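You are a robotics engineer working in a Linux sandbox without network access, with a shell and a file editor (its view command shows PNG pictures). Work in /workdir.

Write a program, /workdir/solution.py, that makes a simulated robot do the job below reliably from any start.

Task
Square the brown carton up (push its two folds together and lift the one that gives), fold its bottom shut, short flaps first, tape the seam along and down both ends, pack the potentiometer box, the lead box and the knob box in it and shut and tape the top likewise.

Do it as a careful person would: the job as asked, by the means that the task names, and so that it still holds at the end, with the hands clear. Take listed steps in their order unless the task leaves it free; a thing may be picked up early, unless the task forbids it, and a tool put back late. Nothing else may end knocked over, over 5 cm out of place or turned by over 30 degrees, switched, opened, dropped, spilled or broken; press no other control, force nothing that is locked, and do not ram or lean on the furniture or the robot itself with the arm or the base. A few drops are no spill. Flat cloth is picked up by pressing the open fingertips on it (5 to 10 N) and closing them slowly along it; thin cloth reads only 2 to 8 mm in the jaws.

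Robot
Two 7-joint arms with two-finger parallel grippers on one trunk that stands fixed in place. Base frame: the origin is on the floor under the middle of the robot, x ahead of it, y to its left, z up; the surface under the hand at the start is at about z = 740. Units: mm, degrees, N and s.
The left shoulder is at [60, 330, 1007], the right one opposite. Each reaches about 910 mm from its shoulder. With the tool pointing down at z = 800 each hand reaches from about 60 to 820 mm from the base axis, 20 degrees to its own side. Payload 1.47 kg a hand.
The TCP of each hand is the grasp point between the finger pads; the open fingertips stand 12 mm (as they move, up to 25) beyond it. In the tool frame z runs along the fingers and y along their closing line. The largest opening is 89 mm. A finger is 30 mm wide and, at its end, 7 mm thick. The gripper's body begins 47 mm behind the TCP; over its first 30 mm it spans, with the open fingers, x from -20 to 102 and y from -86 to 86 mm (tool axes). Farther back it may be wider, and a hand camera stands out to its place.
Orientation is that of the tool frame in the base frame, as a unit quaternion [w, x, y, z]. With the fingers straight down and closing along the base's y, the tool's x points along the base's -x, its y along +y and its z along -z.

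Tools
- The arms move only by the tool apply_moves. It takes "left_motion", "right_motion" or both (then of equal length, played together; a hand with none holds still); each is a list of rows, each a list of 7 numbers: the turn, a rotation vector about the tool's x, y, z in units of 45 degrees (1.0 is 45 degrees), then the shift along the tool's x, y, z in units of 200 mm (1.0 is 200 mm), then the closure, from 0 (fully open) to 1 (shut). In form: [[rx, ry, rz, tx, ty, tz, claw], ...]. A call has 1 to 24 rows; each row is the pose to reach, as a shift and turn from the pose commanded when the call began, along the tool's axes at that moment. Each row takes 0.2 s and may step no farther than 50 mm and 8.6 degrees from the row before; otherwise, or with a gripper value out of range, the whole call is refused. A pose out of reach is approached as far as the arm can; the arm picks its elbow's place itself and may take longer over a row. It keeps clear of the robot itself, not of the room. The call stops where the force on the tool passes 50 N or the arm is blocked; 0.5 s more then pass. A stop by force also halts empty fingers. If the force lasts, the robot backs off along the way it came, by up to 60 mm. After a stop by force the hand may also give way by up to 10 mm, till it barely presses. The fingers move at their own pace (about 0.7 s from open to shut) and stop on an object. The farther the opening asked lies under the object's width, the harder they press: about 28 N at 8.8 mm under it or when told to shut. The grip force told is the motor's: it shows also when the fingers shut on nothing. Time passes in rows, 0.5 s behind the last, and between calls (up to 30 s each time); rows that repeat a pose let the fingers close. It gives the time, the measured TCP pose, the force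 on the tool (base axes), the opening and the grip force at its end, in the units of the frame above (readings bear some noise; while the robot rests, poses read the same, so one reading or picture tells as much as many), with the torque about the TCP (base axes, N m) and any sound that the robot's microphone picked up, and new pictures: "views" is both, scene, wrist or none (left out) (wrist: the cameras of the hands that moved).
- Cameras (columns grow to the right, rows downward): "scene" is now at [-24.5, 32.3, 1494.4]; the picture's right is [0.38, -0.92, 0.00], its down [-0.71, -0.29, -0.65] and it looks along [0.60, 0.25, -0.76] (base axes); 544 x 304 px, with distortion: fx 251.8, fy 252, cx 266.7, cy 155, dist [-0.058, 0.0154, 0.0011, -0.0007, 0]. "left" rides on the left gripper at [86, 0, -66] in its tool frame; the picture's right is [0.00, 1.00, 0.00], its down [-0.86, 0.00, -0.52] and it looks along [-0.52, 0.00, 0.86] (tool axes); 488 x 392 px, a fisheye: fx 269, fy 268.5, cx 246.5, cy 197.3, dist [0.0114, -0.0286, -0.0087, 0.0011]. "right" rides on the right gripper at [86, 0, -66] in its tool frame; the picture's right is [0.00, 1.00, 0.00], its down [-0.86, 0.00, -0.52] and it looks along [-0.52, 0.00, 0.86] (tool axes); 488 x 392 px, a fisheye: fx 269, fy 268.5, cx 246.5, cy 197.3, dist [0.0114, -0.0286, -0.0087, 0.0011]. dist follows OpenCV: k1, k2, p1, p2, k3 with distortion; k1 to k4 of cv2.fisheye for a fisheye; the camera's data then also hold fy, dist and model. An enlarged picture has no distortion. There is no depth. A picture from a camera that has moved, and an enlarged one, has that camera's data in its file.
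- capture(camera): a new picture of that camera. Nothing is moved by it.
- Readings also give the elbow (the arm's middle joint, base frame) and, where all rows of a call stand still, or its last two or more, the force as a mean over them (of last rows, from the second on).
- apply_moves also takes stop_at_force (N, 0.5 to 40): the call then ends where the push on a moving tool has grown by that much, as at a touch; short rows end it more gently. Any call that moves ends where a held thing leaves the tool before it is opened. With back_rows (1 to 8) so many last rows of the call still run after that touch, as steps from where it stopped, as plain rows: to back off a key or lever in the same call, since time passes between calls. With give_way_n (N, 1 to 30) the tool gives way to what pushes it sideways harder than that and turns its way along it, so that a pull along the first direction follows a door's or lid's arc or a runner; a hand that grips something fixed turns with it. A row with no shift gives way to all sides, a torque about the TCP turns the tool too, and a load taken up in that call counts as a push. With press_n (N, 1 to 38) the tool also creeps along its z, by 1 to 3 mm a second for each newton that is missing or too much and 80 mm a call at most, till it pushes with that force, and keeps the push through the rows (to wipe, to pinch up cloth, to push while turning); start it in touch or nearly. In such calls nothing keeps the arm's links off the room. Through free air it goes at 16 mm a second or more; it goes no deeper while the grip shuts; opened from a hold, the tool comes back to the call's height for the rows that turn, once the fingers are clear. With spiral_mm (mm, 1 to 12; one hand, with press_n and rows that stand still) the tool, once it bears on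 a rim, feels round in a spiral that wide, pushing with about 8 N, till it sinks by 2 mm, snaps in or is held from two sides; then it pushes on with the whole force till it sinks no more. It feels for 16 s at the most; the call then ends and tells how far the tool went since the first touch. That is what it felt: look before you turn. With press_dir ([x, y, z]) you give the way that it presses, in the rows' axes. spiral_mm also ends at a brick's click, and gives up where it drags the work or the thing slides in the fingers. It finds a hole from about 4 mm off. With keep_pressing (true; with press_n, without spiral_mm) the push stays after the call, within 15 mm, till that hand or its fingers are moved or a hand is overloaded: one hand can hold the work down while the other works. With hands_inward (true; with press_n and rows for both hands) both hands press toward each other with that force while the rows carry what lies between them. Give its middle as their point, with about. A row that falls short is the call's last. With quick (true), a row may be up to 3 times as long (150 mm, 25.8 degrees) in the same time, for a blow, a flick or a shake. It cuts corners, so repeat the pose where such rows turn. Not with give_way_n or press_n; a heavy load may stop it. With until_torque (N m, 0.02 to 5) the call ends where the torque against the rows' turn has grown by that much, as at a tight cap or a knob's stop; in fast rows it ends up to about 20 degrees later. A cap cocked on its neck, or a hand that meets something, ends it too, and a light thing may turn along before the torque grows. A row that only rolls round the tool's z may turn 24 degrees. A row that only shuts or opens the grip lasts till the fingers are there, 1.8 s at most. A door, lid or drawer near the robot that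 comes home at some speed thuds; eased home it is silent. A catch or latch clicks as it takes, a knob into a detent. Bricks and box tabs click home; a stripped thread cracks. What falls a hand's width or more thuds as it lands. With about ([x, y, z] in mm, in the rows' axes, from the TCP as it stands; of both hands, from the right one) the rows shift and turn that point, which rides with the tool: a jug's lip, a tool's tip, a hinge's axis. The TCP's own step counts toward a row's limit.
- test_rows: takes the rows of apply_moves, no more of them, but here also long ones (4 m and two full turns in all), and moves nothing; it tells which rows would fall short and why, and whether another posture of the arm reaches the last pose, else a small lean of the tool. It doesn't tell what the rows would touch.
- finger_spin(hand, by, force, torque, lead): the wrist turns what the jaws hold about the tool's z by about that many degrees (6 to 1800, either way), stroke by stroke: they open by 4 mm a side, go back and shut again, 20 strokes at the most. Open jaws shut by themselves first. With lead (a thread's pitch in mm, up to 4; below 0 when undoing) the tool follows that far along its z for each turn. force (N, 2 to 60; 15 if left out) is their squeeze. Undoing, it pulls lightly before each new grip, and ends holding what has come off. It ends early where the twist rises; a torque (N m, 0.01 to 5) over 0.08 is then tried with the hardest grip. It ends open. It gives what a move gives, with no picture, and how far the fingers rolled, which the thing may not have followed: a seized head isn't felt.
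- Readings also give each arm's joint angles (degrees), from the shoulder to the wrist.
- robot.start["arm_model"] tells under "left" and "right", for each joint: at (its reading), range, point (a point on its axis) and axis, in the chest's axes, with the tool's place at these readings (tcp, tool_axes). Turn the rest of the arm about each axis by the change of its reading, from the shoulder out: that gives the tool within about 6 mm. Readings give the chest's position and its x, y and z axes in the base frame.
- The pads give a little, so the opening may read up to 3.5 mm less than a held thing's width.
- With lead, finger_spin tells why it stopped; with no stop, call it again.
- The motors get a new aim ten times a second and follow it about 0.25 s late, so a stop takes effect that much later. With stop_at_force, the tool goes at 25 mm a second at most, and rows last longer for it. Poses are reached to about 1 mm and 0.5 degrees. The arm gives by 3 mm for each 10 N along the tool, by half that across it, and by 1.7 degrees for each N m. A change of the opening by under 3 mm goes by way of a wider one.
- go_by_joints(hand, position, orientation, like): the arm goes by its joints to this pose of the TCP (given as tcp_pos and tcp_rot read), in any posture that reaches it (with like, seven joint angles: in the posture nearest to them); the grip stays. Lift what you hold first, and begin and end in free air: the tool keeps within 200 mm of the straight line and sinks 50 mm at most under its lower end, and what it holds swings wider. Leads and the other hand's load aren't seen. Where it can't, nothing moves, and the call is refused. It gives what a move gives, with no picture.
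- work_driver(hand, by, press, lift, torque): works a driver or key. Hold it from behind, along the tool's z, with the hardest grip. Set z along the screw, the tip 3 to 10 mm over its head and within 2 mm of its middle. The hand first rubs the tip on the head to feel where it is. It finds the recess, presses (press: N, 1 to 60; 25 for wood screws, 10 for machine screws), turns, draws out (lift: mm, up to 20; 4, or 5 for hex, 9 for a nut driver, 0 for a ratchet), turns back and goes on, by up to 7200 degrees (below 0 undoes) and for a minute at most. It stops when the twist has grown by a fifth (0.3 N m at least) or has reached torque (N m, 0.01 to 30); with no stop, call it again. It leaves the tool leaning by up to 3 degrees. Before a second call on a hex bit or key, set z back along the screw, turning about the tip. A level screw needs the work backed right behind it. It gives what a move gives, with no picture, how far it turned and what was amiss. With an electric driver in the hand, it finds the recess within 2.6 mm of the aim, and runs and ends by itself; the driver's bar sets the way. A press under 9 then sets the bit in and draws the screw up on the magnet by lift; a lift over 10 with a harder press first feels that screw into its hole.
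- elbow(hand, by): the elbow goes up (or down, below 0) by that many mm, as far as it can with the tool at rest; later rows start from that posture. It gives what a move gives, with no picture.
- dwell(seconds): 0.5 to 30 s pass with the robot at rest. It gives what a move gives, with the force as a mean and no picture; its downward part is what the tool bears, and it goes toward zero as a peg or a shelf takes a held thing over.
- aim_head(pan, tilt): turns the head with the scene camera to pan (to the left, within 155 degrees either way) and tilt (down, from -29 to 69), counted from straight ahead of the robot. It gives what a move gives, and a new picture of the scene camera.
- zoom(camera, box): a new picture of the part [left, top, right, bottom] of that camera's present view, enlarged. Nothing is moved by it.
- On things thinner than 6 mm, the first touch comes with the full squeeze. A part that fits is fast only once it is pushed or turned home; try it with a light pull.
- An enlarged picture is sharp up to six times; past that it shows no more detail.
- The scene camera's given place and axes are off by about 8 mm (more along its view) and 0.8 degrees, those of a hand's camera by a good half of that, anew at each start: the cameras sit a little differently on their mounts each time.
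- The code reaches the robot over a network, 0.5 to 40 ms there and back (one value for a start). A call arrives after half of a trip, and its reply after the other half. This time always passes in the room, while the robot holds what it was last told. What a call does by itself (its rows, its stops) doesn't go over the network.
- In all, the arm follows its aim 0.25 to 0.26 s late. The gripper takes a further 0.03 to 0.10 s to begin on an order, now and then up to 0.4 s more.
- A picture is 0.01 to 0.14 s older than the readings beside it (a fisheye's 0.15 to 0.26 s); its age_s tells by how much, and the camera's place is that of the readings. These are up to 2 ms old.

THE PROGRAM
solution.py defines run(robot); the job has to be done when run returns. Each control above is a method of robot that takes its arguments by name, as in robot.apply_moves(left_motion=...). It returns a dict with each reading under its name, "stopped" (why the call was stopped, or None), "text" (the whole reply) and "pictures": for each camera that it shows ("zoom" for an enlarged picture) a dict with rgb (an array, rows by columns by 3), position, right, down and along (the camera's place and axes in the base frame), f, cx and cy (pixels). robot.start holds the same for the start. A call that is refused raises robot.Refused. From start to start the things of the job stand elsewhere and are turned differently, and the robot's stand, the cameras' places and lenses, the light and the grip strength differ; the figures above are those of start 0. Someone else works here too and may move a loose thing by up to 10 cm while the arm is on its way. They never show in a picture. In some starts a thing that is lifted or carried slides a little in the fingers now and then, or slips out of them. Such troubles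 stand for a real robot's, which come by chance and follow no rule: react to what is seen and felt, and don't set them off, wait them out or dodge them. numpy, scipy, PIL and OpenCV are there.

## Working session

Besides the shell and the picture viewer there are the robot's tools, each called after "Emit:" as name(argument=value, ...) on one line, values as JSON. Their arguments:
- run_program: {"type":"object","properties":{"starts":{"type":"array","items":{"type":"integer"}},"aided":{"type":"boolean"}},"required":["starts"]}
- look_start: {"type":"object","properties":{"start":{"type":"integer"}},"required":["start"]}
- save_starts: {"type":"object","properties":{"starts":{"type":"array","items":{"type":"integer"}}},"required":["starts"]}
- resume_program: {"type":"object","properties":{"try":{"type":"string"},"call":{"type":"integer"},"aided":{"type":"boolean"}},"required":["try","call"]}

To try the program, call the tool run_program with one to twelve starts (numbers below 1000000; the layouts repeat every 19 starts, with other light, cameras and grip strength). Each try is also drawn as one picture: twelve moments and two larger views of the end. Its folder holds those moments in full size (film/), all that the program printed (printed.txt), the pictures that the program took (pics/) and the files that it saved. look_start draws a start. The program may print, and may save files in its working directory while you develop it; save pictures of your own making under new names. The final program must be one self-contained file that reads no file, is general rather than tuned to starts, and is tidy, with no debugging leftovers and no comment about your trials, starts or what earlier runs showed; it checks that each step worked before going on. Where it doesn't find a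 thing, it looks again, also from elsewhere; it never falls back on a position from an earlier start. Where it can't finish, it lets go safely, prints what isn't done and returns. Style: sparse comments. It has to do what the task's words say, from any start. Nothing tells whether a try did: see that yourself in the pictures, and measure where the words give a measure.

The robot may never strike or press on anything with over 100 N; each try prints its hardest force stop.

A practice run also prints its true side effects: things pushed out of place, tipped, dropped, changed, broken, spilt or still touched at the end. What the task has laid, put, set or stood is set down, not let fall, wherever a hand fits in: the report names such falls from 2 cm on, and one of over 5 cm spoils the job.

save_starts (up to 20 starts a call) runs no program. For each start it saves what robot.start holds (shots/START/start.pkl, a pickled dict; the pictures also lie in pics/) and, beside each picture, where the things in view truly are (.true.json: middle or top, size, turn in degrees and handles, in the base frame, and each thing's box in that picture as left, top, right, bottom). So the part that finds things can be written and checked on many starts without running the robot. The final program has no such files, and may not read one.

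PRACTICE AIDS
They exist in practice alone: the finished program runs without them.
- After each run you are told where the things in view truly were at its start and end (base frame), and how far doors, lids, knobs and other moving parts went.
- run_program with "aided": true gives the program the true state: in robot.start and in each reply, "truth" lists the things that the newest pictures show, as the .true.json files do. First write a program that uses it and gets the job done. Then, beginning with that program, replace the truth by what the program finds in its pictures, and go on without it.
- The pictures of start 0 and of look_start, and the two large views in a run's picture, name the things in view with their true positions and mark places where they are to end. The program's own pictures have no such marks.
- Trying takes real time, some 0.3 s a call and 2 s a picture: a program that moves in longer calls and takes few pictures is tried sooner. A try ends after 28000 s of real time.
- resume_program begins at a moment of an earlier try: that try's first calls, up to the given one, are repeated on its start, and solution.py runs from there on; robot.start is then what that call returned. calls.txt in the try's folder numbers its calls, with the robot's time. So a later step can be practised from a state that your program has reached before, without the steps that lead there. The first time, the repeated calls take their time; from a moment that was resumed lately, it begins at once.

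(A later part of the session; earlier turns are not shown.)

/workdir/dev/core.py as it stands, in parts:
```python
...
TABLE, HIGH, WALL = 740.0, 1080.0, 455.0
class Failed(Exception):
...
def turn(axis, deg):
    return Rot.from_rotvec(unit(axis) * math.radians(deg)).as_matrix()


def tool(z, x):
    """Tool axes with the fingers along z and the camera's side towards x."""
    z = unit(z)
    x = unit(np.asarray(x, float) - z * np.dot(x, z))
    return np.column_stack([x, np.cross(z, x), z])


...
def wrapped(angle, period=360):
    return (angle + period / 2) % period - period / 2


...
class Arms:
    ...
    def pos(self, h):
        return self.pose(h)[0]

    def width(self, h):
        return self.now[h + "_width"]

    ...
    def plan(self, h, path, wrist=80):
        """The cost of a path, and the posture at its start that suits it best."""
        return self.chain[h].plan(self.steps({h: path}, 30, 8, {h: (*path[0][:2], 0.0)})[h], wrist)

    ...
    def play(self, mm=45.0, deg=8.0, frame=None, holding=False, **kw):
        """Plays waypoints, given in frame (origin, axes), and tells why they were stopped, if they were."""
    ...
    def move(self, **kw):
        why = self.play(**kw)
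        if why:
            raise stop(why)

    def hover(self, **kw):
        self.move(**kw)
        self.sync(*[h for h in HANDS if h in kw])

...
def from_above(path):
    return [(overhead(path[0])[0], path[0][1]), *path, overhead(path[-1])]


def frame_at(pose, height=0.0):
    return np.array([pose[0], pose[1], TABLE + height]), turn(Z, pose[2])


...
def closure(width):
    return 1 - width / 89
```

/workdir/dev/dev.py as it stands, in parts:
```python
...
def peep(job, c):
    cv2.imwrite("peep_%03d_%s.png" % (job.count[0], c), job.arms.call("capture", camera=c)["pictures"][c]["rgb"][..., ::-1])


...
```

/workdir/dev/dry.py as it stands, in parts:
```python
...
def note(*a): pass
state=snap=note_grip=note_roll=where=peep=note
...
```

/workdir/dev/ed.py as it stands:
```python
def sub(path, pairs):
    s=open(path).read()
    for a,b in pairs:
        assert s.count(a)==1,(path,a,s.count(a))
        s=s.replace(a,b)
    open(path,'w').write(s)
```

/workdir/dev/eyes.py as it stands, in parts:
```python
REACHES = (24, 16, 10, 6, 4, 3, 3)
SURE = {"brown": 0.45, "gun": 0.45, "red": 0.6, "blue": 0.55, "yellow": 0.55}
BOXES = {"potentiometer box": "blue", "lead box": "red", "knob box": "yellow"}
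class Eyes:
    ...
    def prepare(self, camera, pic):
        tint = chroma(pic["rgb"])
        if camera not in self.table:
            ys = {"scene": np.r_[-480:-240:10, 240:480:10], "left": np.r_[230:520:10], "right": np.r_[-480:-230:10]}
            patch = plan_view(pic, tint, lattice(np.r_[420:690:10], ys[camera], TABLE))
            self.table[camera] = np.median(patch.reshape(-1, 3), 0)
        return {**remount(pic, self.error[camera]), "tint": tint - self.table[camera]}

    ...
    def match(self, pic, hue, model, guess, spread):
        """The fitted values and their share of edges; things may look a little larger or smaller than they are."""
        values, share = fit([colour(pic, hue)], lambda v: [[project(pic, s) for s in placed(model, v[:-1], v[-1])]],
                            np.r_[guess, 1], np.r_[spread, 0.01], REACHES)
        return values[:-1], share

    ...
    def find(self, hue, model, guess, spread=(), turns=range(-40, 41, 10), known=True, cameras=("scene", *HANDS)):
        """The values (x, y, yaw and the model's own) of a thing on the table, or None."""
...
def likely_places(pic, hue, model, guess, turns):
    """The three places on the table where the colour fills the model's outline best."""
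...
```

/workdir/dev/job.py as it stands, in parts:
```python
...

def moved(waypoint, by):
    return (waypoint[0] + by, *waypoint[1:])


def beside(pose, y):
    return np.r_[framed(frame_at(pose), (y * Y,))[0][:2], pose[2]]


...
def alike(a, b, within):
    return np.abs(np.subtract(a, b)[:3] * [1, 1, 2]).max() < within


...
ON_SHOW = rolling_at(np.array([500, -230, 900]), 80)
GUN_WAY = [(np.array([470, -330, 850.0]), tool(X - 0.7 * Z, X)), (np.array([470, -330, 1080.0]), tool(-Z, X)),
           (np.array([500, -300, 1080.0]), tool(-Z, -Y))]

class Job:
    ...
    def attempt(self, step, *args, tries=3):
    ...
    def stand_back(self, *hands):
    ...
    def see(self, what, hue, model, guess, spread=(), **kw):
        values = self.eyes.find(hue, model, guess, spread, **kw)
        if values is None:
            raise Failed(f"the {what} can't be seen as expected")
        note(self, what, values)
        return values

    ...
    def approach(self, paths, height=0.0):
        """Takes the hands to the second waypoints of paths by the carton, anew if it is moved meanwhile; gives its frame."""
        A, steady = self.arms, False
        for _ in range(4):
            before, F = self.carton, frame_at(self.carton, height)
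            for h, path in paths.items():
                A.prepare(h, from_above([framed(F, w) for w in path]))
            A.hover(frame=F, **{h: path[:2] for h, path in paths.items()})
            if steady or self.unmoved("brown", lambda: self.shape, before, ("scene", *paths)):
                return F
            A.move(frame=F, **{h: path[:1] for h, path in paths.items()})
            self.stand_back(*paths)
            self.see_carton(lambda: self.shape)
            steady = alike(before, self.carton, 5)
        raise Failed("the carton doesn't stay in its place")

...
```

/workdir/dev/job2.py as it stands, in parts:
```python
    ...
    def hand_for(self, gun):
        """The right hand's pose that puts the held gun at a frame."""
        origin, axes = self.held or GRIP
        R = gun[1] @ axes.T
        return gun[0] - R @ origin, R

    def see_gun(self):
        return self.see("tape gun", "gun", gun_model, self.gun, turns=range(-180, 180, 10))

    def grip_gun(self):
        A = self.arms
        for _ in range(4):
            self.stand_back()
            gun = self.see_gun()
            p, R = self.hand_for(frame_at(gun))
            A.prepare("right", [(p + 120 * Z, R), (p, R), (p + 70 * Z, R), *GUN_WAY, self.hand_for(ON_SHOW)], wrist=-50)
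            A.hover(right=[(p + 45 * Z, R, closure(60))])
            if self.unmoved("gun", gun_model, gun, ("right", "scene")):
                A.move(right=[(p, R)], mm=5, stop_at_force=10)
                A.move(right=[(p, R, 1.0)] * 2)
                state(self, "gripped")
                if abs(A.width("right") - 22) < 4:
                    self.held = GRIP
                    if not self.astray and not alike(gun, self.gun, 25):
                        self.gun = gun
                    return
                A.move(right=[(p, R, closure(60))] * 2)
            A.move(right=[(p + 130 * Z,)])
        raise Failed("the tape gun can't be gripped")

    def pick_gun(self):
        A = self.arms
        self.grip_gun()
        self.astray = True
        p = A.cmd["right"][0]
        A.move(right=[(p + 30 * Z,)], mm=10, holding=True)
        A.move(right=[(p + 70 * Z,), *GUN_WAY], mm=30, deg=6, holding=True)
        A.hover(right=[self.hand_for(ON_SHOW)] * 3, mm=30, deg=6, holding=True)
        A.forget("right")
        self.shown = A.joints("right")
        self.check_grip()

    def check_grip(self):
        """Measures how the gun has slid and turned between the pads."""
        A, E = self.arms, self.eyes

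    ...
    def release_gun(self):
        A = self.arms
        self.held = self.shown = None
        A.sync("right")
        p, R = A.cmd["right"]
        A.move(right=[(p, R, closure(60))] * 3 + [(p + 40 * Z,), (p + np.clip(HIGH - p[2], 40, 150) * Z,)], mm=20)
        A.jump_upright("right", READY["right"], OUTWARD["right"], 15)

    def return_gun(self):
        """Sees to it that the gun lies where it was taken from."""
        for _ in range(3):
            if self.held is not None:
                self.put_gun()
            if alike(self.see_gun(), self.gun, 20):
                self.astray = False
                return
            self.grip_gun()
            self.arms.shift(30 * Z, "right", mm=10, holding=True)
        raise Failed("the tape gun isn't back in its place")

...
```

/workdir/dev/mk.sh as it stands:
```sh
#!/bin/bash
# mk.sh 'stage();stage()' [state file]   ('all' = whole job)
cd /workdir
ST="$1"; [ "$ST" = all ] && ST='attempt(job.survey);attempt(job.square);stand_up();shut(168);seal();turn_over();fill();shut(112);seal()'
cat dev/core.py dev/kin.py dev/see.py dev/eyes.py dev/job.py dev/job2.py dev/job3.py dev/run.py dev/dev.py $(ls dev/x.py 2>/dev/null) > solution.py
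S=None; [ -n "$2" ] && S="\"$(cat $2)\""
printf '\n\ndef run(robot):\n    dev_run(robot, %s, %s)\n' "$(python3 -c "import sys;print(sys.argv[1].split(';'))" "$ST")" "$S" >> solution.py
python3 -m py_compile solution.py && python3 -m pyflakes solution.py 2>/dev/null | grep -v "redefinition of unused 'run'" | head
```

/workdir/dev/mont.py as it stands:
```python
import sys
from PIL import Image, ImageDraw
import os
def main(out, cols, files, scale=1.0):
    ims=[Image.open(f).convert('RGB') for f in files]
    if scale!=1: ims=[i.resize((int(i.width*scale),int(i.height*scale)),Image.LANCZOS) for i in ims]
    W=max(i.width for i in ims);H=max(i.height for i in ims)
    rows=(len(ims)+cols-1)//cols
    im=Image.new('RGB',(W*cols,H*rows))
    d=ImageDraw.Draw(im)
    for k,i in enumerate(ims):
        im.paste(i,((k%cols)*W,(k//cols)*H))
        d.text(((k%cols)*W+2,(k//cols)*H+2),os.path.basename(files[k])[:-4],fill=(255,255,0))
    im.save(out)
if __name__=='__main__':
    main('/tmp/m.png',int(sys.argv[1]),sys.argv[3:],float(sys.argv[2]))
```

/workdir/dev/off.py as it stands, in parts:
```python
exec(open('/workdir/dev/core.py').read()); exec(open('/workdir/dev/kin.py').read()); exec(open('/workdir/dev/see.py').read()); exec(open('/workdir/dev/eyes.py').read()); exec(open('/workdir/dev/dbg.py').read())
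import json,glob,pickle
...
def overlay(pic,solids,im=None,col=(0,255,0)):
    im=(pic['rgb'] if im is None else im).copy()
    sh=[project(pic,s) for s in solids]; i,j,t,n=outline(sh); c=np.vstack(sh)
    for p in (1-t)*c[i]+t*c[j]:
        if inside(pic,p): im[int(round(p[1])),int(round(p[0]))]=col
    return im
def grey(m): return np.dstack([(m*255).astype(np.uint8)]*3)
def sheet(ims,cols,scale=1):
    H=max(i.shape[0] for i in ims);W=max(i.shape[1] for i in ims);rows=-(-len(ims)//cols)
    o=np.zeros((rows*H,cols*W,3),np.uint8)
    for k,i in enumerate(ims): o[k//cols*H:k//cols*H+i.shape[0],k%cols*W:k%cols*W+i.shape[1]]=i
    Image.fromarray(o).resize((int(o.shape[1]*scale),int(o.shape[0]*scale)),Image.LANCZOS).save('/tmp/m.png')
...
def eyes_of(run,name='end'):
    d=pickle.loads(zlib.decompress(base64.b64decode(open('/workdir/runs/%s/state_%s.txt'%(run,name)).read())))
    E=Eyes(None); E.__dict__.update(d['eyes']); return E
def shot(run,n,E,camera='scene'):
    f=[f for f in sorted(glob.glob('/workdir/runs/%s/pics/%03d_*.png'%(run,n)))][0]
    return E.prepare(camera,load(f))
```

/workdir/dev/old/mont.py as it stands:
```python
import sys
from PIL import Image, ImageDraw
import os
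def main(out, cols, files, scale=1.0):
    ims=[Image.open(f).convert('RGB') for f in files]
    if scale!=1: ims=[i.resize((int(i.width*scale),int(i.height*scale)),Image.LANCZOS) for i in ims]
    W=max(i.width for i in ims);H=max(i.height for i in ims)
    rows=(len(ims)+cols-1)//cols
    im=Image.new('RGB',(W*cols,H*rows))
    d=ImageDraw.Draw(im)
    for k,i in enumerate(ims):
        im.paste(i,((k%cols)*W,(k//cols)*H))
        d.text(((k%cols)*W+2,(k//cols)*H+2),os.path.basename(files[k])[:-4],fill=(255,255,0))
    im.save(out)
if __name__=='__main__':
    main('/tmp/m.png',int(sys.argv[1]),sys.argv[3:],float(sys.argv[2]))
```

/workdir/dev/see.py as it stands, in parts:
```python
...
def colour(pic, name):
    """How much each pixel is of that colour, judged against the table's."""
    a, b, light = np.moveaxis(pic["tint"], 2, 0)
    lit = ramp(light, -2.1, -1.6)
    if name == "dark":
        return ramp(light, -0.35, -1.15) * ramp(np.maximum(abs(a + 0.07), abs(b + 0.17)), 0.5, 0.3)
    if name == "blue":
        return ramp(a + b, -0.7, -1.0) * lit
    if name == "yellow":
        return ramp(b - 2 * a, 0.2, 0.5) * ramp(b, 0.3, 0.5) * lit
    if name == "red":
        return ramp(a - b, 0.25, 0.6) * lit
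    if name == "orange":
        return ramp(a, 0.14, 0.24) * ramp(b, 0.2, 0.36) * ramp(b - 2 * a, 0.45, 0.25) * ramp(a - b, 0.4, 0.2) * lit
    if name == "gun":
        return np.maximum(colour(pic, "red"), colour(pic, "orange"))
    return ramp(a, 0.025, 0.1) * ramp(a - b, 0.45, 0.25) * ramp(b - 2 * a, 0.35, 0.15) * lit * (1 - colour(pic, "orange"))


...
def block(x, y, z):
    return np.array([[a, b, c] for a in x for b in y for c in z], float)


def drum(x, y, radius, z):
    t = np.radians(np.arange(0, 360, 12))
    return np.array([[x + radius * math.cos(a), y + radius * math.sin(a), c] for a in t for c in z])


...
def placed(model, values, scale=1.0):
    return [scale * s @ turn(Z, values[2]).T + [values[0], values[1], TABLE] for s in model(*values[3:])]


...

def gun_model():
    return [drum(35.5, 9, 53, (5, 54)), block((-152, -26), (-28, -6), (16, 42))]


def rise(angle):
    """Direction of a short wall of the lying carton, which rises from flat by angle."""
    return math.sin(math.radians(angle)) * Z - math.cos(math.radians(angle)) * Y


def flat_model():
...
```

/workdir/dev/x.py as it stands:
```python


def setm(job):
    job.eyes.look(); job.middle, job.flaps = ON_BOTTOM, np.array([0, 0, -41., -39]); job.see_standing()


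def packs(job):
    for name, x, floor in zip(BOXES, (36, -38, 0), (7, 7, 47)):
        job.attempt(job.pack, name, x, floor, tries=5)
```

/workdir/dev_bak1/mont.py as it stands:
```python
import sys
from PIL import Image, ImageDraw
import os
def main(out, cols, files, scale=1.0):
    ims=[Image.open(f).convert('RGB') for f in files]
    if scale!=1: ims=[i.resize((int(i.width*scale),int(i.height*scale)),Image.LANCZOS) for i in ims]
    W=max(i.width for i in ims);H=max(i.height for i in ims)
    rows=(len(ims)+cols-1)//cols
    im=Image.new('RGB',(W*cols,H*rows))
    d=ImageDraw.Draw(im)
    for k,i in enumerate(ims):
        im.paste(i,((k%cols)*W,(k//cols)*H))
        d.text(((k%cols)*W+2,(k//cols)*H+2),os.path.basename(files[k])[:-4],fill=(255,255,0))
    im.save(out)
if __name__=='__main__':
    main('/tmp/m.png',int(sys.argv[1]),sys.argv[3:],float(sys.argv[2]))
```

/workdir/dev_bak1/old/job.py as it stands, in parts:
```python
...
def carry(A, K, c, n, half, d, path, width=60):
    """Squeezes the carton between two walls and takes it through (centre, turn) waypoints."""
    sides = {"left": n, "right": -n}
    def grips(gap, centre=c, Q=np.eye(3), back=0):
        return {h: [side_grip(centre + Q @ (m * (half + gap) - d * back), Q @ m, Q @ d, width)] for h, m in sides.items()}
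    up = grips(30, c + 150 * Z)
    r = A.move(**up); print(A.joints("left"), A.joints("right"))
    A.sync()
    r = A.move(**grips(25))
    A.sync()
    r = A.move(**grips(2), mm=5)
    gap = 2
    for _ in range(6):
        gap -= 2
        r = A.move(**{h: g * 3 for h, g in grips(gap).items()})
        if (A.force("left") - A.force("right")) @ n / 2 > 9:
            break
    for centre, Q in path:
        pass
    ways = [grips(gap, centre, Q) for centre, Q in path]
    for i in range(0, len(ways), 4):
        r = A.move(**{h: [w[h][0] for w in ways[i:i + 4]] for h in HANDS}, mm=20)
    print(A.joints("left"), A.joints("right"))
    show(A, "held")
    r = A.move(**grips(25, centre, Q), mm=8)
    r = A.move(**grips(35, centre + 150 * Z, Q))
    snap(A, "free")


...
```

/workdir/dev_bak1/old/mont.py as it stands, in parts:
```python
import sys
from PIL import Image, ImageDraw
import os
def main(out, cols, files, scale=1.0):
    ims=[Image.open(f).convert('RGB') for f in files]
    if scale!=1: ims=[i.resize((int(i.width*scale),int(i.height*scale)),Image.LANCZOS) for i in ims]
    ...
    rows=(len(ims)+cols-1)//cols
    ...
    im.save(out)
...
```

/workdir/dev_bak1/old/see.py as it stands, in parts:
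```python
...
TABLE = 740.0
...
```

View /tmp/m.png

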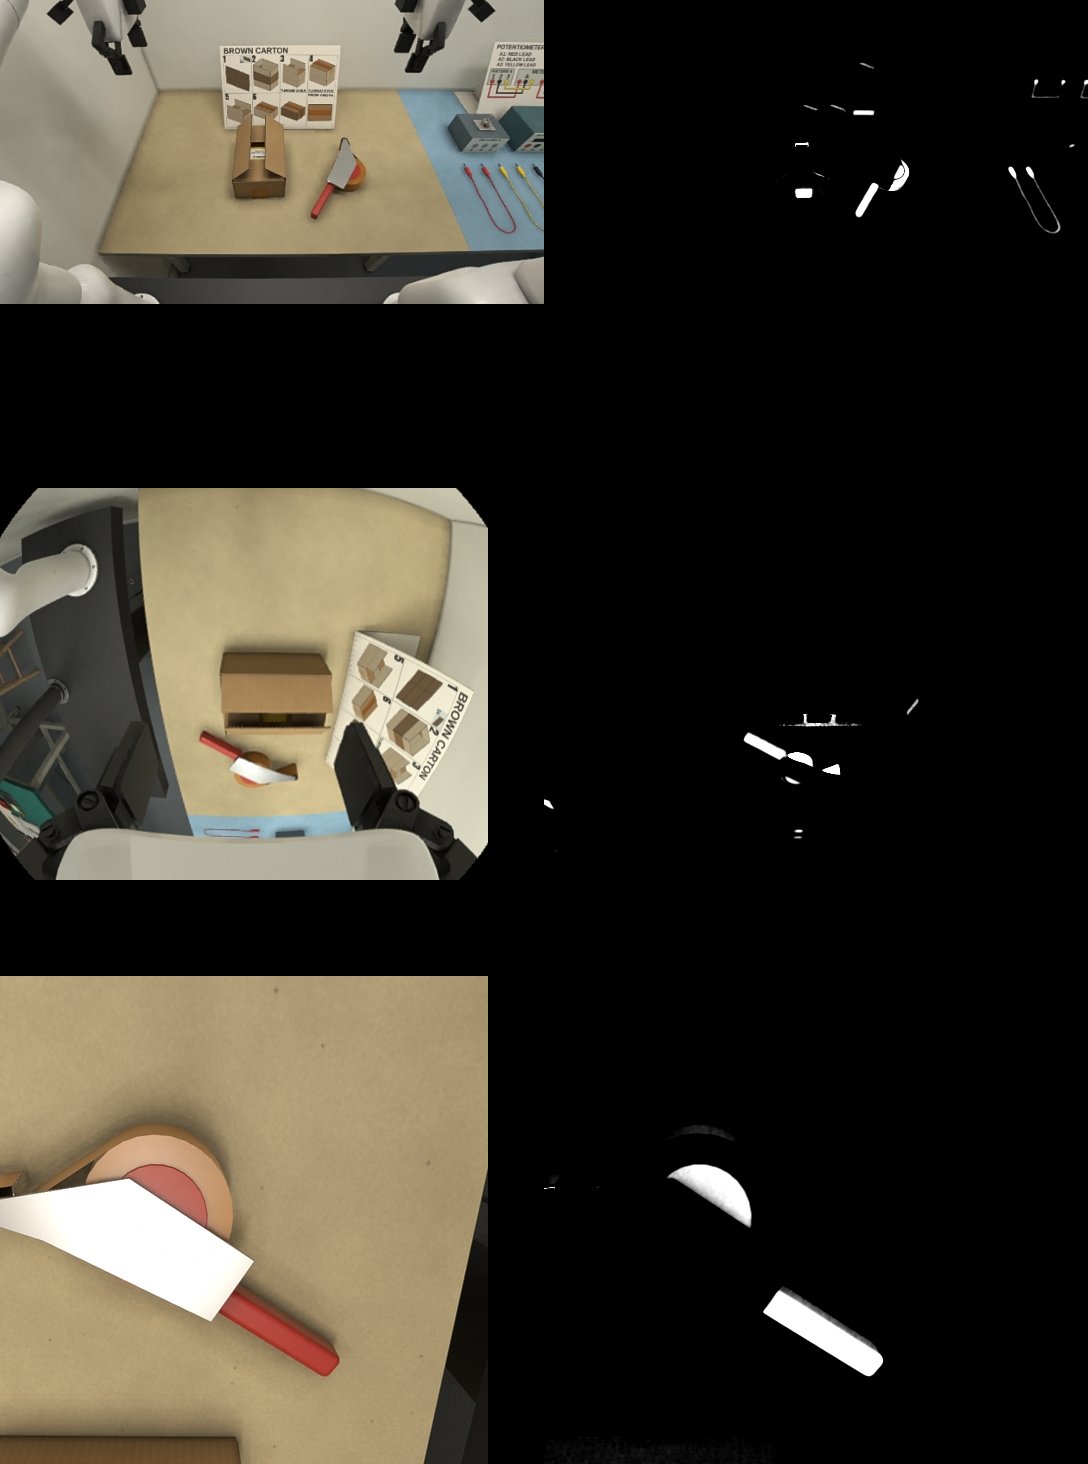

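```bash
cd /workdir; cat > /tmp/e.py <<'E'
exec(open('/workdir/dev/ed.py').read())
sub('dev/see.py',[('''def gun_model():
    return [drum(35.5, 9, 53, (5, 54)), block((-152, -26), (-28, -6), (16, 42))]
''','''def gun_model():
    return [drum(35.5, 9, 53, (5, 54)), block((-152, -26), (-28, -6), (16, 42))]


def upset_gun_model():
    """The gun with its plate on top, which hides half of the roll."""
    roll = drum(35.5, -9, 53, (5, 54))
    return [roll[roll[:, 1] < -14], block((-152, -38), (6, 28), (16, 42))]
''')])
sub('dev/job.py',[('''(np.array([470, -330, 1080.0]), tool(-Z, X)),
           (np.array([500, -300, 1080.0]), tool(-Z, -Y))]''','''(np.array([470, -330, 1010.0]), tool(-Z, X)),
           (np.array([500, -300, 1030.0]), tool(-Z, -Y))]'''),
('''def moved(waypoint, by):''','''def hanging(frame, b, angle, length=274.0):
    """Where the end of the gun's handle is when the gun, on its roller, leans from upright by angle."""
    s, c = math.sin(math.radians(angle)), math.cos(math.radians(angle))
    return frame[0] + frame[1] @ [length - 120 + 25 * c - length * s, b, length * c + 32 * s]


def moved(waypoint, by):''')])
sub('dev/job2.py',[('''    def see_gun(self):
        return self.see("tape gun", "gun", gun_model, self.gun, turns=range(-180, 180, 10))
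''','''    def see_gun(self):
        """The gun's pose, and whether its plate is on top."""
        for camera, model in itertools.product(("scene", "right", "left"), (gun_model, upset_gun_model)):
            pose = self.eyes.find("gun", model, self.gun, turns=range(-180, 180, 10), cameras=[camera])
            if pose is not None:
                note(self, "tape gun", pose)
                return pose, model is upset_gun_model
        raise Failed("the tape gun can't be seen")

    def right_gun(self, gun, upset):
        """Hangs a fallen gun from its handle's end, which pivots between the pads, and lays it down in its place."""
        A, F, home = self.arms, frame_at(gun), frame_at(self.gun)
        spin, ways = wrapped(self.gun[2] - gun[2] + 180 * upset), []
        for camera, by in itertools.product((X, -X), (spin, spin - 360 * np.sign(spin))):
            R = tool(-Z, F[1] @ camera)
            up = [(hanging(F, 17 if upset else -17, a) + (1 - a / 90) * 25 * Z, R) for a in range(90, -1, -10)]
            over = [(up[-1][0] * (1 - t) + (hanging(home, -17, 0) + 25 * Z) * t, turn(Z, by * t) @ R) for t in np.linspace(0, 1, 9)]
            leans = [turn(home[1][:, 1], -lean) @ over[-1][1] for lean in np.linspace(25, 0, 10)]
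            way = [moved(up[0], 190 * Z), *up, *over, *[(hanging(home, -17, 10 * k), Q) for k, Q in enumerate(leans)]]
            ways.append((A.plan("right", from_above(way))[0], way, up, over, leans))
        _, way, up, over, leans = min(ways, key=lambda option: option[0])
        A.prepare("right", from_above(way))
        A.hover(right=[(*way[0], closure(55)), moved(up[0], 50 * Z)])
        A.move(right=up[:1], mm=5, stop_at_force=10)
        A.move(right=[(*up[0], closure(16))] * 4)
        state(self, "pinched")
        try:
            if A.width("right") > 18.5:
                A.move(right=up + over + [(over[-1][0], leans[0])] * 3, mm=16, deg=6, holding=True)
                state(self, "hanging"); peep(self, "scene")
                A.play(right=[(over[-1][0] - 55 * Z,)], mm=3, stop_at_force=3, holding=True)
                length = np.clip(A.pos("right")[2] - TABLE + 2, 255, 300)
                state(self, "touched %.0f" % length); peep(self, "scene")
                A.move(right=[(hanging(home, -17, 10 * k, length), Q) for k, Q in enumerate(leans)], mm=12, holding=True)
                state(self, "laid"); peep(self, "scene")
        except Slipped:
            print("The tape gun slipped.")
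        self.release_gun()
'''),
('''            gun = self.see_gun()
            p, R = self.hand_for(frame_at(gun))
''','''            gun, upset = self.see_gun()
            if upset or self.astray and abs(gun[2] - self.gun[2]) > 45:
                self.right_gun(gun, upset)
                continue
            p, R = self.hand_for(frame_at(gun))
'''),
('''        for _ in range(4):
            self.stand_back()
            gun, upset''','''        for _ in range(6):
            self.stand_back()
            gun, upset'''),
('''[(p + 40 * Z,), (p + np.clip(HIGH - p[2], 40, 150) * Z,)], mm=20)''','''[(p + 40 * Z,), (p + np.clip(HIGH - p[2], 40, 150) * Z, R, 0.0)], mm=20)'''),
('''            if alike(self.see_gun(), self.gun, 20):
                self.astray = False
                return
''','''            gun, upset = self.see_gun()
            if alike(gun, self.gun, 20) and not upset:
                self.astray = False
                return
''')])
E
python3 /tmp/e.py; cat > /tmp/a.py <<'E'
exec(open('/workdir/dev/off.py').read())
E=eyes_of('055_start3','7_seal')
p=shot('055_start3',634,E,'scene')
import glob
for f in sorted(glob.glob('/workdir/runs/055_start3/pics/6[0-2]*_zoom.png')):
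    n=int(f.split('/')[-1][:3]); q=shot('055_start3',n,E,'scene')
    if q['position'][2]<1400: continue
    for m in (gun_model,upset_gun_model):
        c=list(likely_places(p,'gun',m,np.array([500,-330,0.]),range(-180,180,10)))
        print(n,m.__name__,[ (np.round(v).tolist(),)+tuple(np.round(x,2).tolist() for x in E.match(q,'gun',m,v,[60,60,30])) for v in c[:1]])
E
python3 /tmp/a.py | tail -12; sed -n 1,122p dev/dry.py | head -130
```

```text
601 gun_model [([445.0, -220.0, -50.0], [446.79, -228.32, -52.11], 0.19)]
601 upset_gun_model [([455.0, -220.0, -30.0], [450.22, -225.77, -33.5], 0.53)]
602 gun_model [([445.0, -220.0, -50.0], [471.82, -192.35, -30.87], 0.0)]
602 upset_gun_model [([455.0, -220.0, -30.0], [456.39, -224.71, -32.85], 0.4)]
616 gun_model [([445.0, -220.0, -50.0], [447.31, -228.28, -51.91], 0.2)]
616 upset_gun_model [([455.0, -220.0, -30.0], [450.77, -225.29, -34.34], 0.56)]
618 gun_model [([445.0, -220.0, -50.0], [446.58, -228.91, -50.9], 0.21)]
618 upset_gun_model [([455.0, -220.0, -30.0], [450.95, -225.18, -34.29], 0.52)]
619 gun_model [([445.0, -220.0, -50.0], [446.79, -228.32, -52.09], 0.19)]
619 upset_gun_model [([455.0, -220.0, -30.0], [450.41, -225.81, -33.48], 0.49)]
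620 gun_model [([445.0, -220.0, -50.0], [469.99, -191.36, -30.89], 0.0)]
620 upset_gun_model [([455.0, -220.0, -30.0], [457.62, -223.45, -30.82], 0.38)]
import sys,pickle,glob,json
src=''.join(open('/workdir/dev/%s.py'%n).read() for n in ('core','kin','see','eyes','job','job2','job3','run'))
exec(src)
np.set_printoptions(precision=0,suppress=True,linewidth=170)
st=pickle.load(open('/workdir/shots/%s/start.pkl'%(sys.argv[1] if len(sys.argv)>1 else 17),'rb'))
KK={h:Chain(st,h) for h in HANDS}
def links(h,q):
    p,R,pts,ax=KK[h].forward(q); top=p-247*R[:,2]
    return [(pts[0],pts[2],62),(pts[2],pts[3],58),(pts[3],pts[4],58),(pts[4],top,52),(top,p-100*R[:,2],42),(p-60*R[:,2],p+10*R[:,2],18),(p+R@[92,0,-83],p+R@[40,0,-150],20),(p+R@[0,-55,-60],p+R@[0,55,-60],18),(p+R@[-42,0,-90],p+R@[-42,0,-110],13)]
def segd(a,b,c,d):
    t=np.linspace(0,1,7)[:,None]
    return np.linalg.norm((a+(b-a)*t)[:,None]-(c+(d-c)*t)[None],axis=2).min()
VERBOSE=len(sys.argv)>3
class Fake:
    Refused=RuntimeError
    def __init__(s):
        s.q={h:np.array(st[h+'_joint angles'],float) for h in HANDS}; s.w={h:89. for h in HANDS}; s.t=0; s.calls=0; s.reset(); s.start={**st,**s.reply()}; s.thing=22
    def reset(s): s.stat=dict(wall=0,lim={h:99 for h in HANDS},miss=0,gap=999,mast=999,low=9999,step=0,sink=9999,j4=0)
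    def reply(s):
        r=dict(clock=s.t,stopped=None,text='heard: rip snap',pictures={}); s.calls+=1
        for h in HANDS:
            p,R,_,_=KK[h].forward(s.q[h])
            r.update({h+'_tcp_pos':p,h+'_tcp_rot':to_quat(R),h+'_width':s.w[h],h+'_joint angles':s.q[h].copy(),h+'_wrist_force':np.array([0,30.*SIDE[h],10])})
        return r
    def check(s,hs,jump=False):
        S=s.stat
        for h in hs:
            q=s.q[h];K=KK[h];p,R,pts,ax=K.forward(q)
            if h=='left': S['wall']=max(S['wall'],pts[3,1]+100*abs(ax[3,1])+55,pts[4,1]+80,(HAND@R.T+p)[:,1].max())
            m=np.minimum(q-K.lo,K.hi-q)
            if m.min()<S['lim'][h]%100: S['lim'][h]=int(m.min())+100*(m.argmin()+1)
            S['mast']=min(S['mast'],*[np.hypot(*(pts[3]+(pts[4]-pts[3])*t)[:2]) for t in (0,.3,.6,1)])
            S['j4']=max(S['j4'],q[3]); S['low']=min(S['low'],pts[4,2],pts[3,2])
            if jump: S['sink']=min(S['sink'],p[2])
        S['gap']=min(S['gap'],*[segd(a,b,c,d)-r-t for a,b,r in links('left',s.q['left'])[2:] for c,d,t in links('right',s.q['right'])[2:]]) if np.linalg.norm(KK['left'].forward(s.q['left'])[0]-KK['right'].forward(s.q['right'])[0])<420 else S['gap']
    def apply_moves(s,**kw):
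        hs=[h for h in HANDS if h+'_motion' in kw]; P={h:KK[h].forward(s.q[h])[:2] for h in hs}
        n=len(kw[hs[0]+'_motion']); assert n<=24
        for i in range(n):
            for h in hs:
                r=np.array(kw[h+'_motion'][i]); p=P[h][0]+P[h][1]@r[3:6]*200; R=P[h][1]@Rot.from_rotvec(r[:3]*45,degrees=True).as_matrix()
                prev=np.array(kw[h+'_motion'][i-1]) if i else np.zeros(7)
                assert np.linalg.norm(r[3:6]-prev[3:6])*200<=50 and np.linalg.norm(rotvec(Rot.from_rotvec(prev[:3]*45,degrees=True).as_matrix().T@Rot.from_rotvec(r[:3]*45,degrees=True).as_matrix()))<=8.6
                q,m=KK[h].inverse(p,R,s.q[h],8); s.stat['step']=max(s.stat['step'],np.abs(q-s.q[h]).max()); s.q[h]=q; s.stat['miss']=max(s.stat['miss'],m)
                s.w[h]=max(89*(1-r[6]),{'left':51,'right':22}[h])
            if i%2==0 or i==n-1: s.check(hs)
        s.t+=0.2*n+0.5; s.flag('rows',hs)
        return s.reply()
    def go_by_joints(s,hand,position,orientation,like):
        q,m=KK[hand].inverse(np.array(position),from_quat(orientation),like); s.stat['miss']=max(s.stat['miss'],m); q0=s.q[hand]
        for t in np.linspace(0,1,13): s.q[hand]=q0+(q-q0)*t; s.check([hand],True)
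        s.t+=3; s.flag('jump from %s'%q0,[hand])
        return s.reply()
    def flag(s,tag,hs):
        S=s.stat; now=dict(wall=S['wall']>468 and round(S['wall']),miss=S['miss']>3 and round(S['miss']),gap=S['gap']<15 and round(S['gap']),mast=S['mast']<135 and round(S['mast']),step=S['step']>30 and round(S['step']))
        new={k:v for k,v in now.items() if v and v!=S.get('_'+k)}
        for k,v in new.items(): S['_'+k]=v
        if new and VERBOSE:
            import traceback
            print('     ',new,tag,[f.name for f in traceback.extract_stack() if f.filename=='<string>' and f.name not in ('call','play','move','hover','jump','jump_upright','prepare')][-2:],*['%s %s %s'%(h[0],KK[h].forward(s.q[h])[0],s.q[h]) for h in hs])
    def dwell(s,seconds): s.t+=seconds; return s.reply()
    def aim_head(s,**k): return s.reply()
def note(*a): pass
state=snap=note_grip=note_roll=where=peep=note
class Dry(Job):
    def see(self,what,hue,model,guess,spread=(),**kw):
        return np.r_[self.things.get(what,guess),40][:len(guess)]
    def unmoved(self,*a): return True
    def save(self,n): pass
    def check_grip(self): pass
    def attempt(self,step,*a,tries=3): return step(*a)
    def shows_inside(self,hue):
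        self.seen=not getattr(self,'seen',True); return self.seen
    def tape(self): self.lay_tape()
_plan=Chain.plan
def plan2(self,poses,wrist=80):
    c,q=_plan(self,poses,wrist)
    if VERBOSE and c>70:
        import traceback
        print('   cost %.0f'%c,'lr'[self.side<0],q,[f.name for f in traceback.extract_stack() if f.filename=='<string>'][-6:-2])
        if len(sys.argv)>4:
          for first in range(20 if self.side>0 else -40,161,20):
            s,m=self.posture(*poses[0][:2],first,wrist); q=s; out=[]
            for p,R,_ in poses:
                q,m=self.inverse(p,R,q,4); _,_,P,ax=self.forward(q)
                out.append([max(P[3,1]+100*abs(ax[3,1])+55,P[4,1]+80),-min(np.hypot(*(P[3]+(P[4]-P[3])*t)[:2]) for t in (0,.3,.6,1)),-P[3,2],-np.minimum(q-self.lo,self.hi-q).min(),-abs(q[5]),m])
            print('        ',s,'wall,mast,elbow z,lim,j6,miss',np.abs(np.max(out,0)),q)
    return c,q
Chain.plan=plan2
def make(place,things={}):
    R=Fake(); J=Dry(R); J.things=dict(things); J.place=np.array(place,float); J.gun=np.array([520,-330,10.]); J.shape=[]; J.things.update({'potentiometer box':[280,212,80],'lead box':[473,255,47],'knob box':[639,287,66]}) if 'lead box' not in J.things else 0
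    def force(h):
        if J.held is None: return 40*KK[h].forward(R.q[h])[1][:,0]+40*Z
        f=sys._getframe(1).f_locals
        return f['self'].frame[1]@f['n']*f['push'] if 'push' in f else np.zeros(3)
    J.arms.force=force
    return R,J
def stage(R,tag,f):
    R.reset(); t=R.t; c=R.calls
    try: f(); e=''
    except Failed as x: e=str(x)
    S=R.stat; print('%-12s j4 %3.0f'%(tag,S['j4']),file=sys.stderr) if S['j4']>166 else 0; print('%-12s wall %3.0f lim %s %s miss %3.0f gap %3.0f mast %3.0f low %4.0f sink %4.0f step %2.0f  %3.0fs %d calls %s'%(tag,S['wall'],S['lim']['left'],S['lim']['right'],S['miss'],S['gap'],S['mast'],S['low'],S['sink'],S['step'],R.t-t,R.calls-c,e))
def begin(J):
    A=J.arms
    A.jump_upright("right", READY["right"], OUTWARD["right"], 15)
    for first in (-45,135): A.jump_upright("left", np.array([420, 90, 1150.0]), OUTWARD["left"], first)
    J.stand_back()
def whole(place,flat=None):
    R,J=make(place); print('place',place)
    stage(R,'begin',lambda:begin(J))
    J.carton=np.array(flat or [place[0]-50,50,0.])
    stage(R,'pop',lambda:(J.pop_open(),J.stand_back()))
    stage(R,'overfold',lambda:(J.overfold(25,20),J.stand_back()))
    stage(R,'stand',J.stand_up)
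    stage(R,'shut',lambda:J.shut(168))
    stage(R,'tape',J.seal)
    stage(R,'turn',J.turn_over)
    stage(R,'fill',J.fill)
    stage(R,'shut',lambda:J.shut(112))
    stage(R,'tape',J.seal)
if __name__=='__main__':
    for pl in eval(sys.argv[2]): whole(pl)
```

```bash
cd /workdir; cat > /tmp/a.py <<'E'
exec(open('/workdir/dev/off.py').read())
E=eyes_of('055_start3','7_seal')
ims=[]
for n,c in ((601,'scene'),(616,'scene'),(630,'right')):
    q=shot('055_start3',n,E,c)
    v,s=E.match(q,'gun',upset_gun_model,[455,-220,-30],[60,60,30]); print(v,s)
    ims+=[overlay(q,placed(upset_gun_model,v)),overlay(q,placed(upset_gun_model,v),grey(colour(q,'gun')))]
sheet(ims,2,0.9)
E
python3 /tmp/a.py; grep -i "gun" runs/055_start3/*.txt | grep -v state | tail -5 | cut -c1-250
```

```text
[ 450.21670886 -225.76736964  -33.50251469] 0.5271389383391385
[ 450.77077248 -225.28938943  -34.3414092 ] 0.5628488914368455
[ 451.58616997 -226.90643061  -32.83773119] 0.11184309840995872
runs/055_start3/printed.txt:Trouble: the tape gun can't be seen as expected
runs/055_start3/printed.txt:    at return_gun:1185 see_gun:1109 see:775 call 563
runs/055_start3/printed.txt:Trouble: the tape gun can't be seen as expected
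runs/055_start3/printed.txt:    at return_gun:1185 see_gun:1109 see:775 call 581
runs/055_start3/printed.txt:FAILED ['File "solution.py", line 738, in attempt', 'File "solution.py", line 1185, in return_gun', 'File "solution.py", line 1109, in see_gun', 'File "solution.py", line 775, in see'] <run_path>.Failed: the tape gun can't
```

View /tmp/m.png

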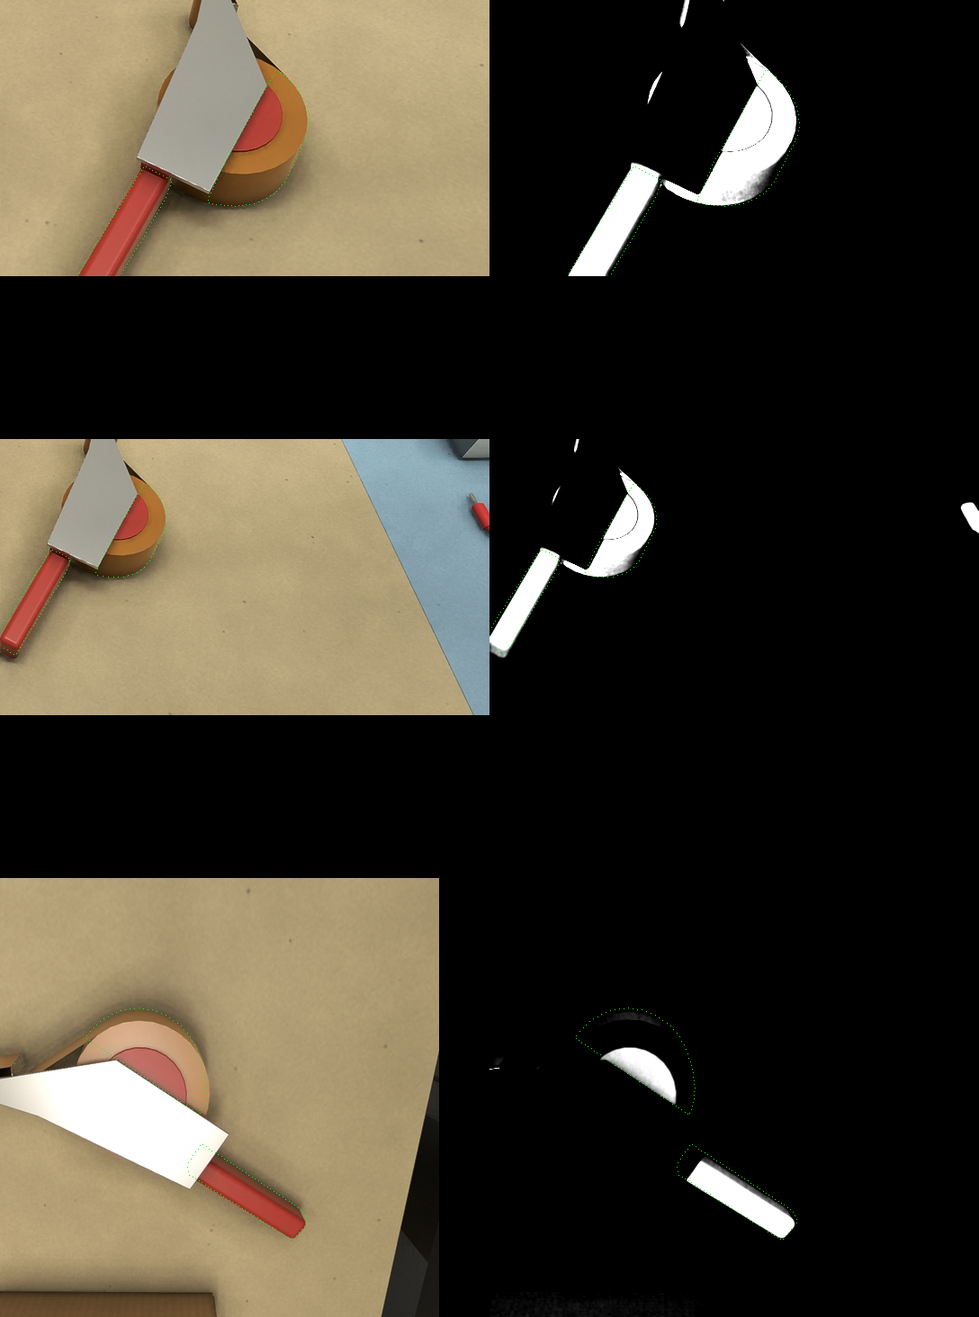

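```bash
cd /workdir; cat > /tmp/e.py <<'E'
exec(open('/workdir/dev/ed.py').read())
sub('dev/see.py',[('if name == "gun":','if "gun" in name:')])
sub('dev/eyes.py',[('"gun": 0.45,','"gun": 0.45, "upset gun": 0.3,')])
sub('dev/job2.py',[('''        for camera, model in itertools.product(("scene", "right", "left"), (gun_model, upset_gun_model)):
            pose = self.eyes.find("gun", model, self.gun, turns=range(-180, 180, 10), cameras=[camera])
''','''        for camera, (hue, model) in itertools.product(("scene", "right", "left"), (("gun", gun_model), ("upset gun", upset_gun_model))):
            pose = self.eyes.find(hue, model, self.gun, turns=range(-180, 180, 10), cameras=[camera], known=hue == "gun")
''')])
E
python3 /tmp/e.py; cat >> dev/x.py <<'E'


def fliptest(job):
    job.right_gun(beside(job.gun, -34), True)
    job.astray = True
    job.attempt(job.return_gun)
E
dev/mk.sh 'attempt(job.survey);fliptest(job)'
```

```text
(no output)
```

Emit:
run_program(starts=[3])

```text
start 3: the program ran to its end; ended at 139 s after 185 calls; force stops 0; side effects: none; picture: runs/056_start3/film.png
truly, at the start (base frame, mm): brown carton middle [418.0, 37.0, 742.0], turned -90.0 degrees; potentiometer box middle [280.0, 212.0, 760.0], turned 80.0 degrees; brown carton inside top [373.0, 37.0, 818.0], turned -90.0 degrees; lead box middle [473.0, 255.0, 760.0], turned 47.0 degrees; knob box middle [639.0, 287.0, 760.0], turned -114.0 degrees; brown carton left top flap middle [503.0, 73.0, 748.0], turned to 0.0 degrees (shut 90.0, open 0.0); brown carton front top flap middle [507.0, 37.0, 742.0], turned to 0.0 degrees (shut 90.0, open 0.0); brown carton left wall middle [418.0, 73.0, 748.0], turned to 2.0 degrees (shut 90.0, open 0.0);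 brown carton back top flap middle [507.0, -113.0, 751.0], turned to 0.0 degrees (shut 90.0, open 0.0); brown carton back wall middle [418.0, -112.0, 751.0], turned to 178.0 degrees (shut 90.0, open 0.0); brown carton left bottom flap middle [333.0, 73.0, 748.0], turned to 0.0 degrees (shut 90.0, open 0.0); brown carton front bottom flap middle [329.0, 37.0, 742.0], turned to 0.0 degrees (shut 90.0, open 0.0); brown carton back bottom flap middle [329.0, -112.0, 751.0], turned to 0.0 degrees (shut 90.0, open 0.0); carton leaflet middle [797.0, -38.0, 873.0], turned -90.0 degrees; red tape gun middle [447.0, -374.0, 769.0], turned 10.0 degrees
truly, at the end (base frame, mm): potentiometer box middle [280.0, 212.0, 760.0], turned 80.0 degrees; brown carton inside top [373.0, 37.0, 818.0], turned -90.0 degrees; lead box middle [473.0, 255.0, 760.0], turned 47.0 degrees; knob box middle [639.0, 287.0, 760.0], turned -114.0 degrees
truly, parts that move: brown carton left top flap turns from 90 (shut) to 0 (open) degrees: 0 at the start, 0 to 0 on the way, 0 at the end; brown carton front top flap turns from 90 (shut) to 0 (open) degrees: 0 at the start, 0 to 0 on the way, 0 at the end; brown carton left wall turns from 90 (shut) to 0 (open) degrees: 2 at the start, 2 to 2 on the way, 2 at the end; brown carton back top flap turns from 90 (shut) to 0 (open) degrees: 0 at the start, 0 to 0 on the way, 0 at the end; brown carton back wall turns from 90 (shut) to 0 (open) degrees: 178 at the start, 178 to 178 on the way, 178 at the end; brown carton left bottom flap turns from 90 (shut) to 0 (open) degrees: 0 at the start, 0 to 0 on the way, 0 at the end; brown carton front bottom flap turns from 90 (shut) to 0 (open) degrees: 0 at the start, 0 to 0 on the way, 0 at the end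; brown carton back bottom flap turns from 90 (shut) to 0 (open) degrees: 0 at the start, 0 to 0 on the way, 0 at the end
== 0_survey: call 0 t=0
cameras [0.2, -0.3, 0.4, -4.4, -5.2, -1.0, -0.1, 0.0, -0.1, 0.7, 5.1, -7.9, 0.0, -0.1, -0.1, -5.0, 0.5, 6.8] [0.00]
carton [419.0, -38.1, 0.4] [0.84]
tape gun [448.3, -371.9, 10.2] [0.68]
place [515.0, 35.0] [0.68]
== 1_fliptest: call 28 t=32
  pinched t=49 l e[0, 0, 0] F[0.2, -1.4, 0.7] w89 r e[0, 2, 4] F[1.0, 0.4, 1.0] w22
  hanging t=67 l e[0, 0, 0] F[-0.7, -0.2, -0.7] w89 r e[0, 2, 5] F[0.3, 0.7, -3.9] w22
  touched 288 t=69 l e[0, 0, 0] F[-0.2, -1.3, -0.4] w89 r e[0, 0, 0] F[0.7, 0.0, -2.4] w22
  laid t=80 l e[0, 1, 0] F[0.4, -0.1, -0.9] w89 r e[2, -3, 10] F[1.4, 1.1, 20.9] w22
tape gun [447.0, -408.3, 8.8] [0.35]
tape gun [446.9, -408.4, 8.7] [0.38]
  pinched t=106 l e[0, 0, 0] F[0.4, -1.5, -0.2] w89 r e[2, -1, -2] F[-0.7, 0.6, -0.5] w22
The tape gun slipped.
Trouble: the tape gun can't be seen
    at return_gun:1240 grip_gun:1163 see_gun:1127 call 105
  trouble t=130 l e[0, 0, 0] F[0.0, -0.6, -0.7] w89 r e[0, 0, 0] F[-0.4, -0.7, -0.3] w89
    hands in carton's frame [ 34. 232. 480.] [  30. -309.  480.]
Trouble: the tape gun can't be seen
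    at return_gun:1236 see_gun:1127 call 143
  trouble t=130 l e[0, 0, 0] F[0.0, -0.6, -0.7] w89 r e[0, 0, 0] F[-0.4, -0.7, -0.3] w89
    hands in carton's frame [ 34. 232. 480.] [  30. -309.  480.]
Trouble: the tape gun can't be seen
    at return_gun:1236 see_gun:1127 call 181
  trouble t=130 l e[0, 0, 0] F[0.0, -0.6, -0.7] w89 r e[0, 0, 0] F[-0.4, -0.7, -0.3] w89
    hands in carton's frame [ 34. 232. 480.] [  30. -309.  480.]
FAILED ['File "solution.py", line 756, in attempt', 'File "solution.py", line 750, in attempt', 'File "solution.py", line 1236, in return_gun', 'File "solution.py", line 1127, in see_gun'] <run_path>.Failed: the tape gun can't be seen
  failed t=130 l e[0, 0, 0] F[0.0, -0.6, -0.7] w89 r e[0, 0, 0] F[-0.4, -0.7, -0.3] w89
[ 125.6   15.4 -130.4   83.5   12.2  106.3   87.5] [ 17.   -8.7  -7.1  83.9  -1.2 104.9  99.6]
```

```bash
cd /workdir/runs/056_start3; ls | head -40 | tr '\n' ' '; python3 ../../dev/mont.py 2 1 peep_* trouble_105_*; sed -n '68,80p' calls.txt | cut -c1-220
```

```text
calls.txt film film.png fit_025.png fit_027.png fit_046.png fit_048.png fit_049.png fit_050.png fit_052.png fit_053.png fit_055.png fit_056.png fit_057.png fit_058.png fit_060.png fit_071.png fit_073.png fit_074.png fit_075.png fit_077.png fit_078.png fit_079.png fit_081.png fit_084.png fit_086.png fit_088.png fit_091.png fit_093.png fit_095.png fit_097.png fit_101.png fit_103.png fit_105.png fit_109.png fit_111.png fit_112.png fit_113.png fit_115.png fit_116.png 68 121.8 s apply_moves
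69 124.1 s apply_moves
70 129.8 s go_by_joints
71 129.8 s zoom
72 129.9 s capture
73 130.1 s zoom
74 130.2 s zoom
75 130.3 s zoom
76 130.3 s capture
77 130.5 s zoom
78 130.6 s zoom
79 130.7 s zoom
80 130.8 s capture
```

View /tmp/m.png

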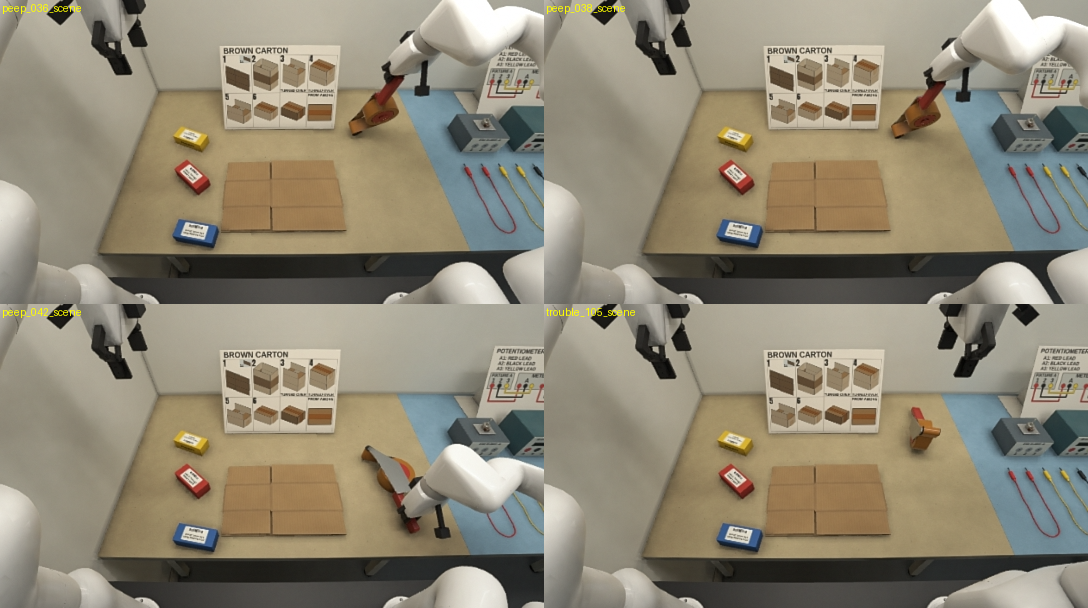

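```bash
cd /workdir/runs/056_start3; sed -n '29,45p;60,70p' calls.txt | tr '\n' ';'; python3 ../../dev/mont.py 3 0.7 film/*; ls film
```

```text
29 42.8 s go_by_joints;30 44.7 s apply_moves;31 47.3 s apply_moves;32 49.0 s apply_moves;33 53.5 s apply_moves;34 57.8 s apply_moves;35 62.4 s apply_moves;36 66.8 s apply_moves;37 66.8 s capture;38 69.1 s apply_moves;39 69.1 s capture;40 72.8 s apply_moves;41 76.6 s apply_moves;42 80.1 s apply_moves;43 80.1 s capture;44 84.1 s apply_moves;45 89.9 s go_by_joints;60 91.3 s zoom;61 99.5 s go_by_joints;62 101.4 s apply_moves;63 104.1 s apply_moves;64 105.9 s apply_moves;65 110.2 s apply_moves;66 114.5 s apply_moves;67 118.8 s apply_moves;68 121.8 s apply_moves;69 124.1 s apply_moves;70 129.8 s go_by_joints;00_0s.png
01_15s.png
02_32s.png
03_43s.png
04_67s.png
05_80s.png
06_91s.png
07_106s.png
08_130s.png
09_133s.png
10_136s.png
11_139s.png
```

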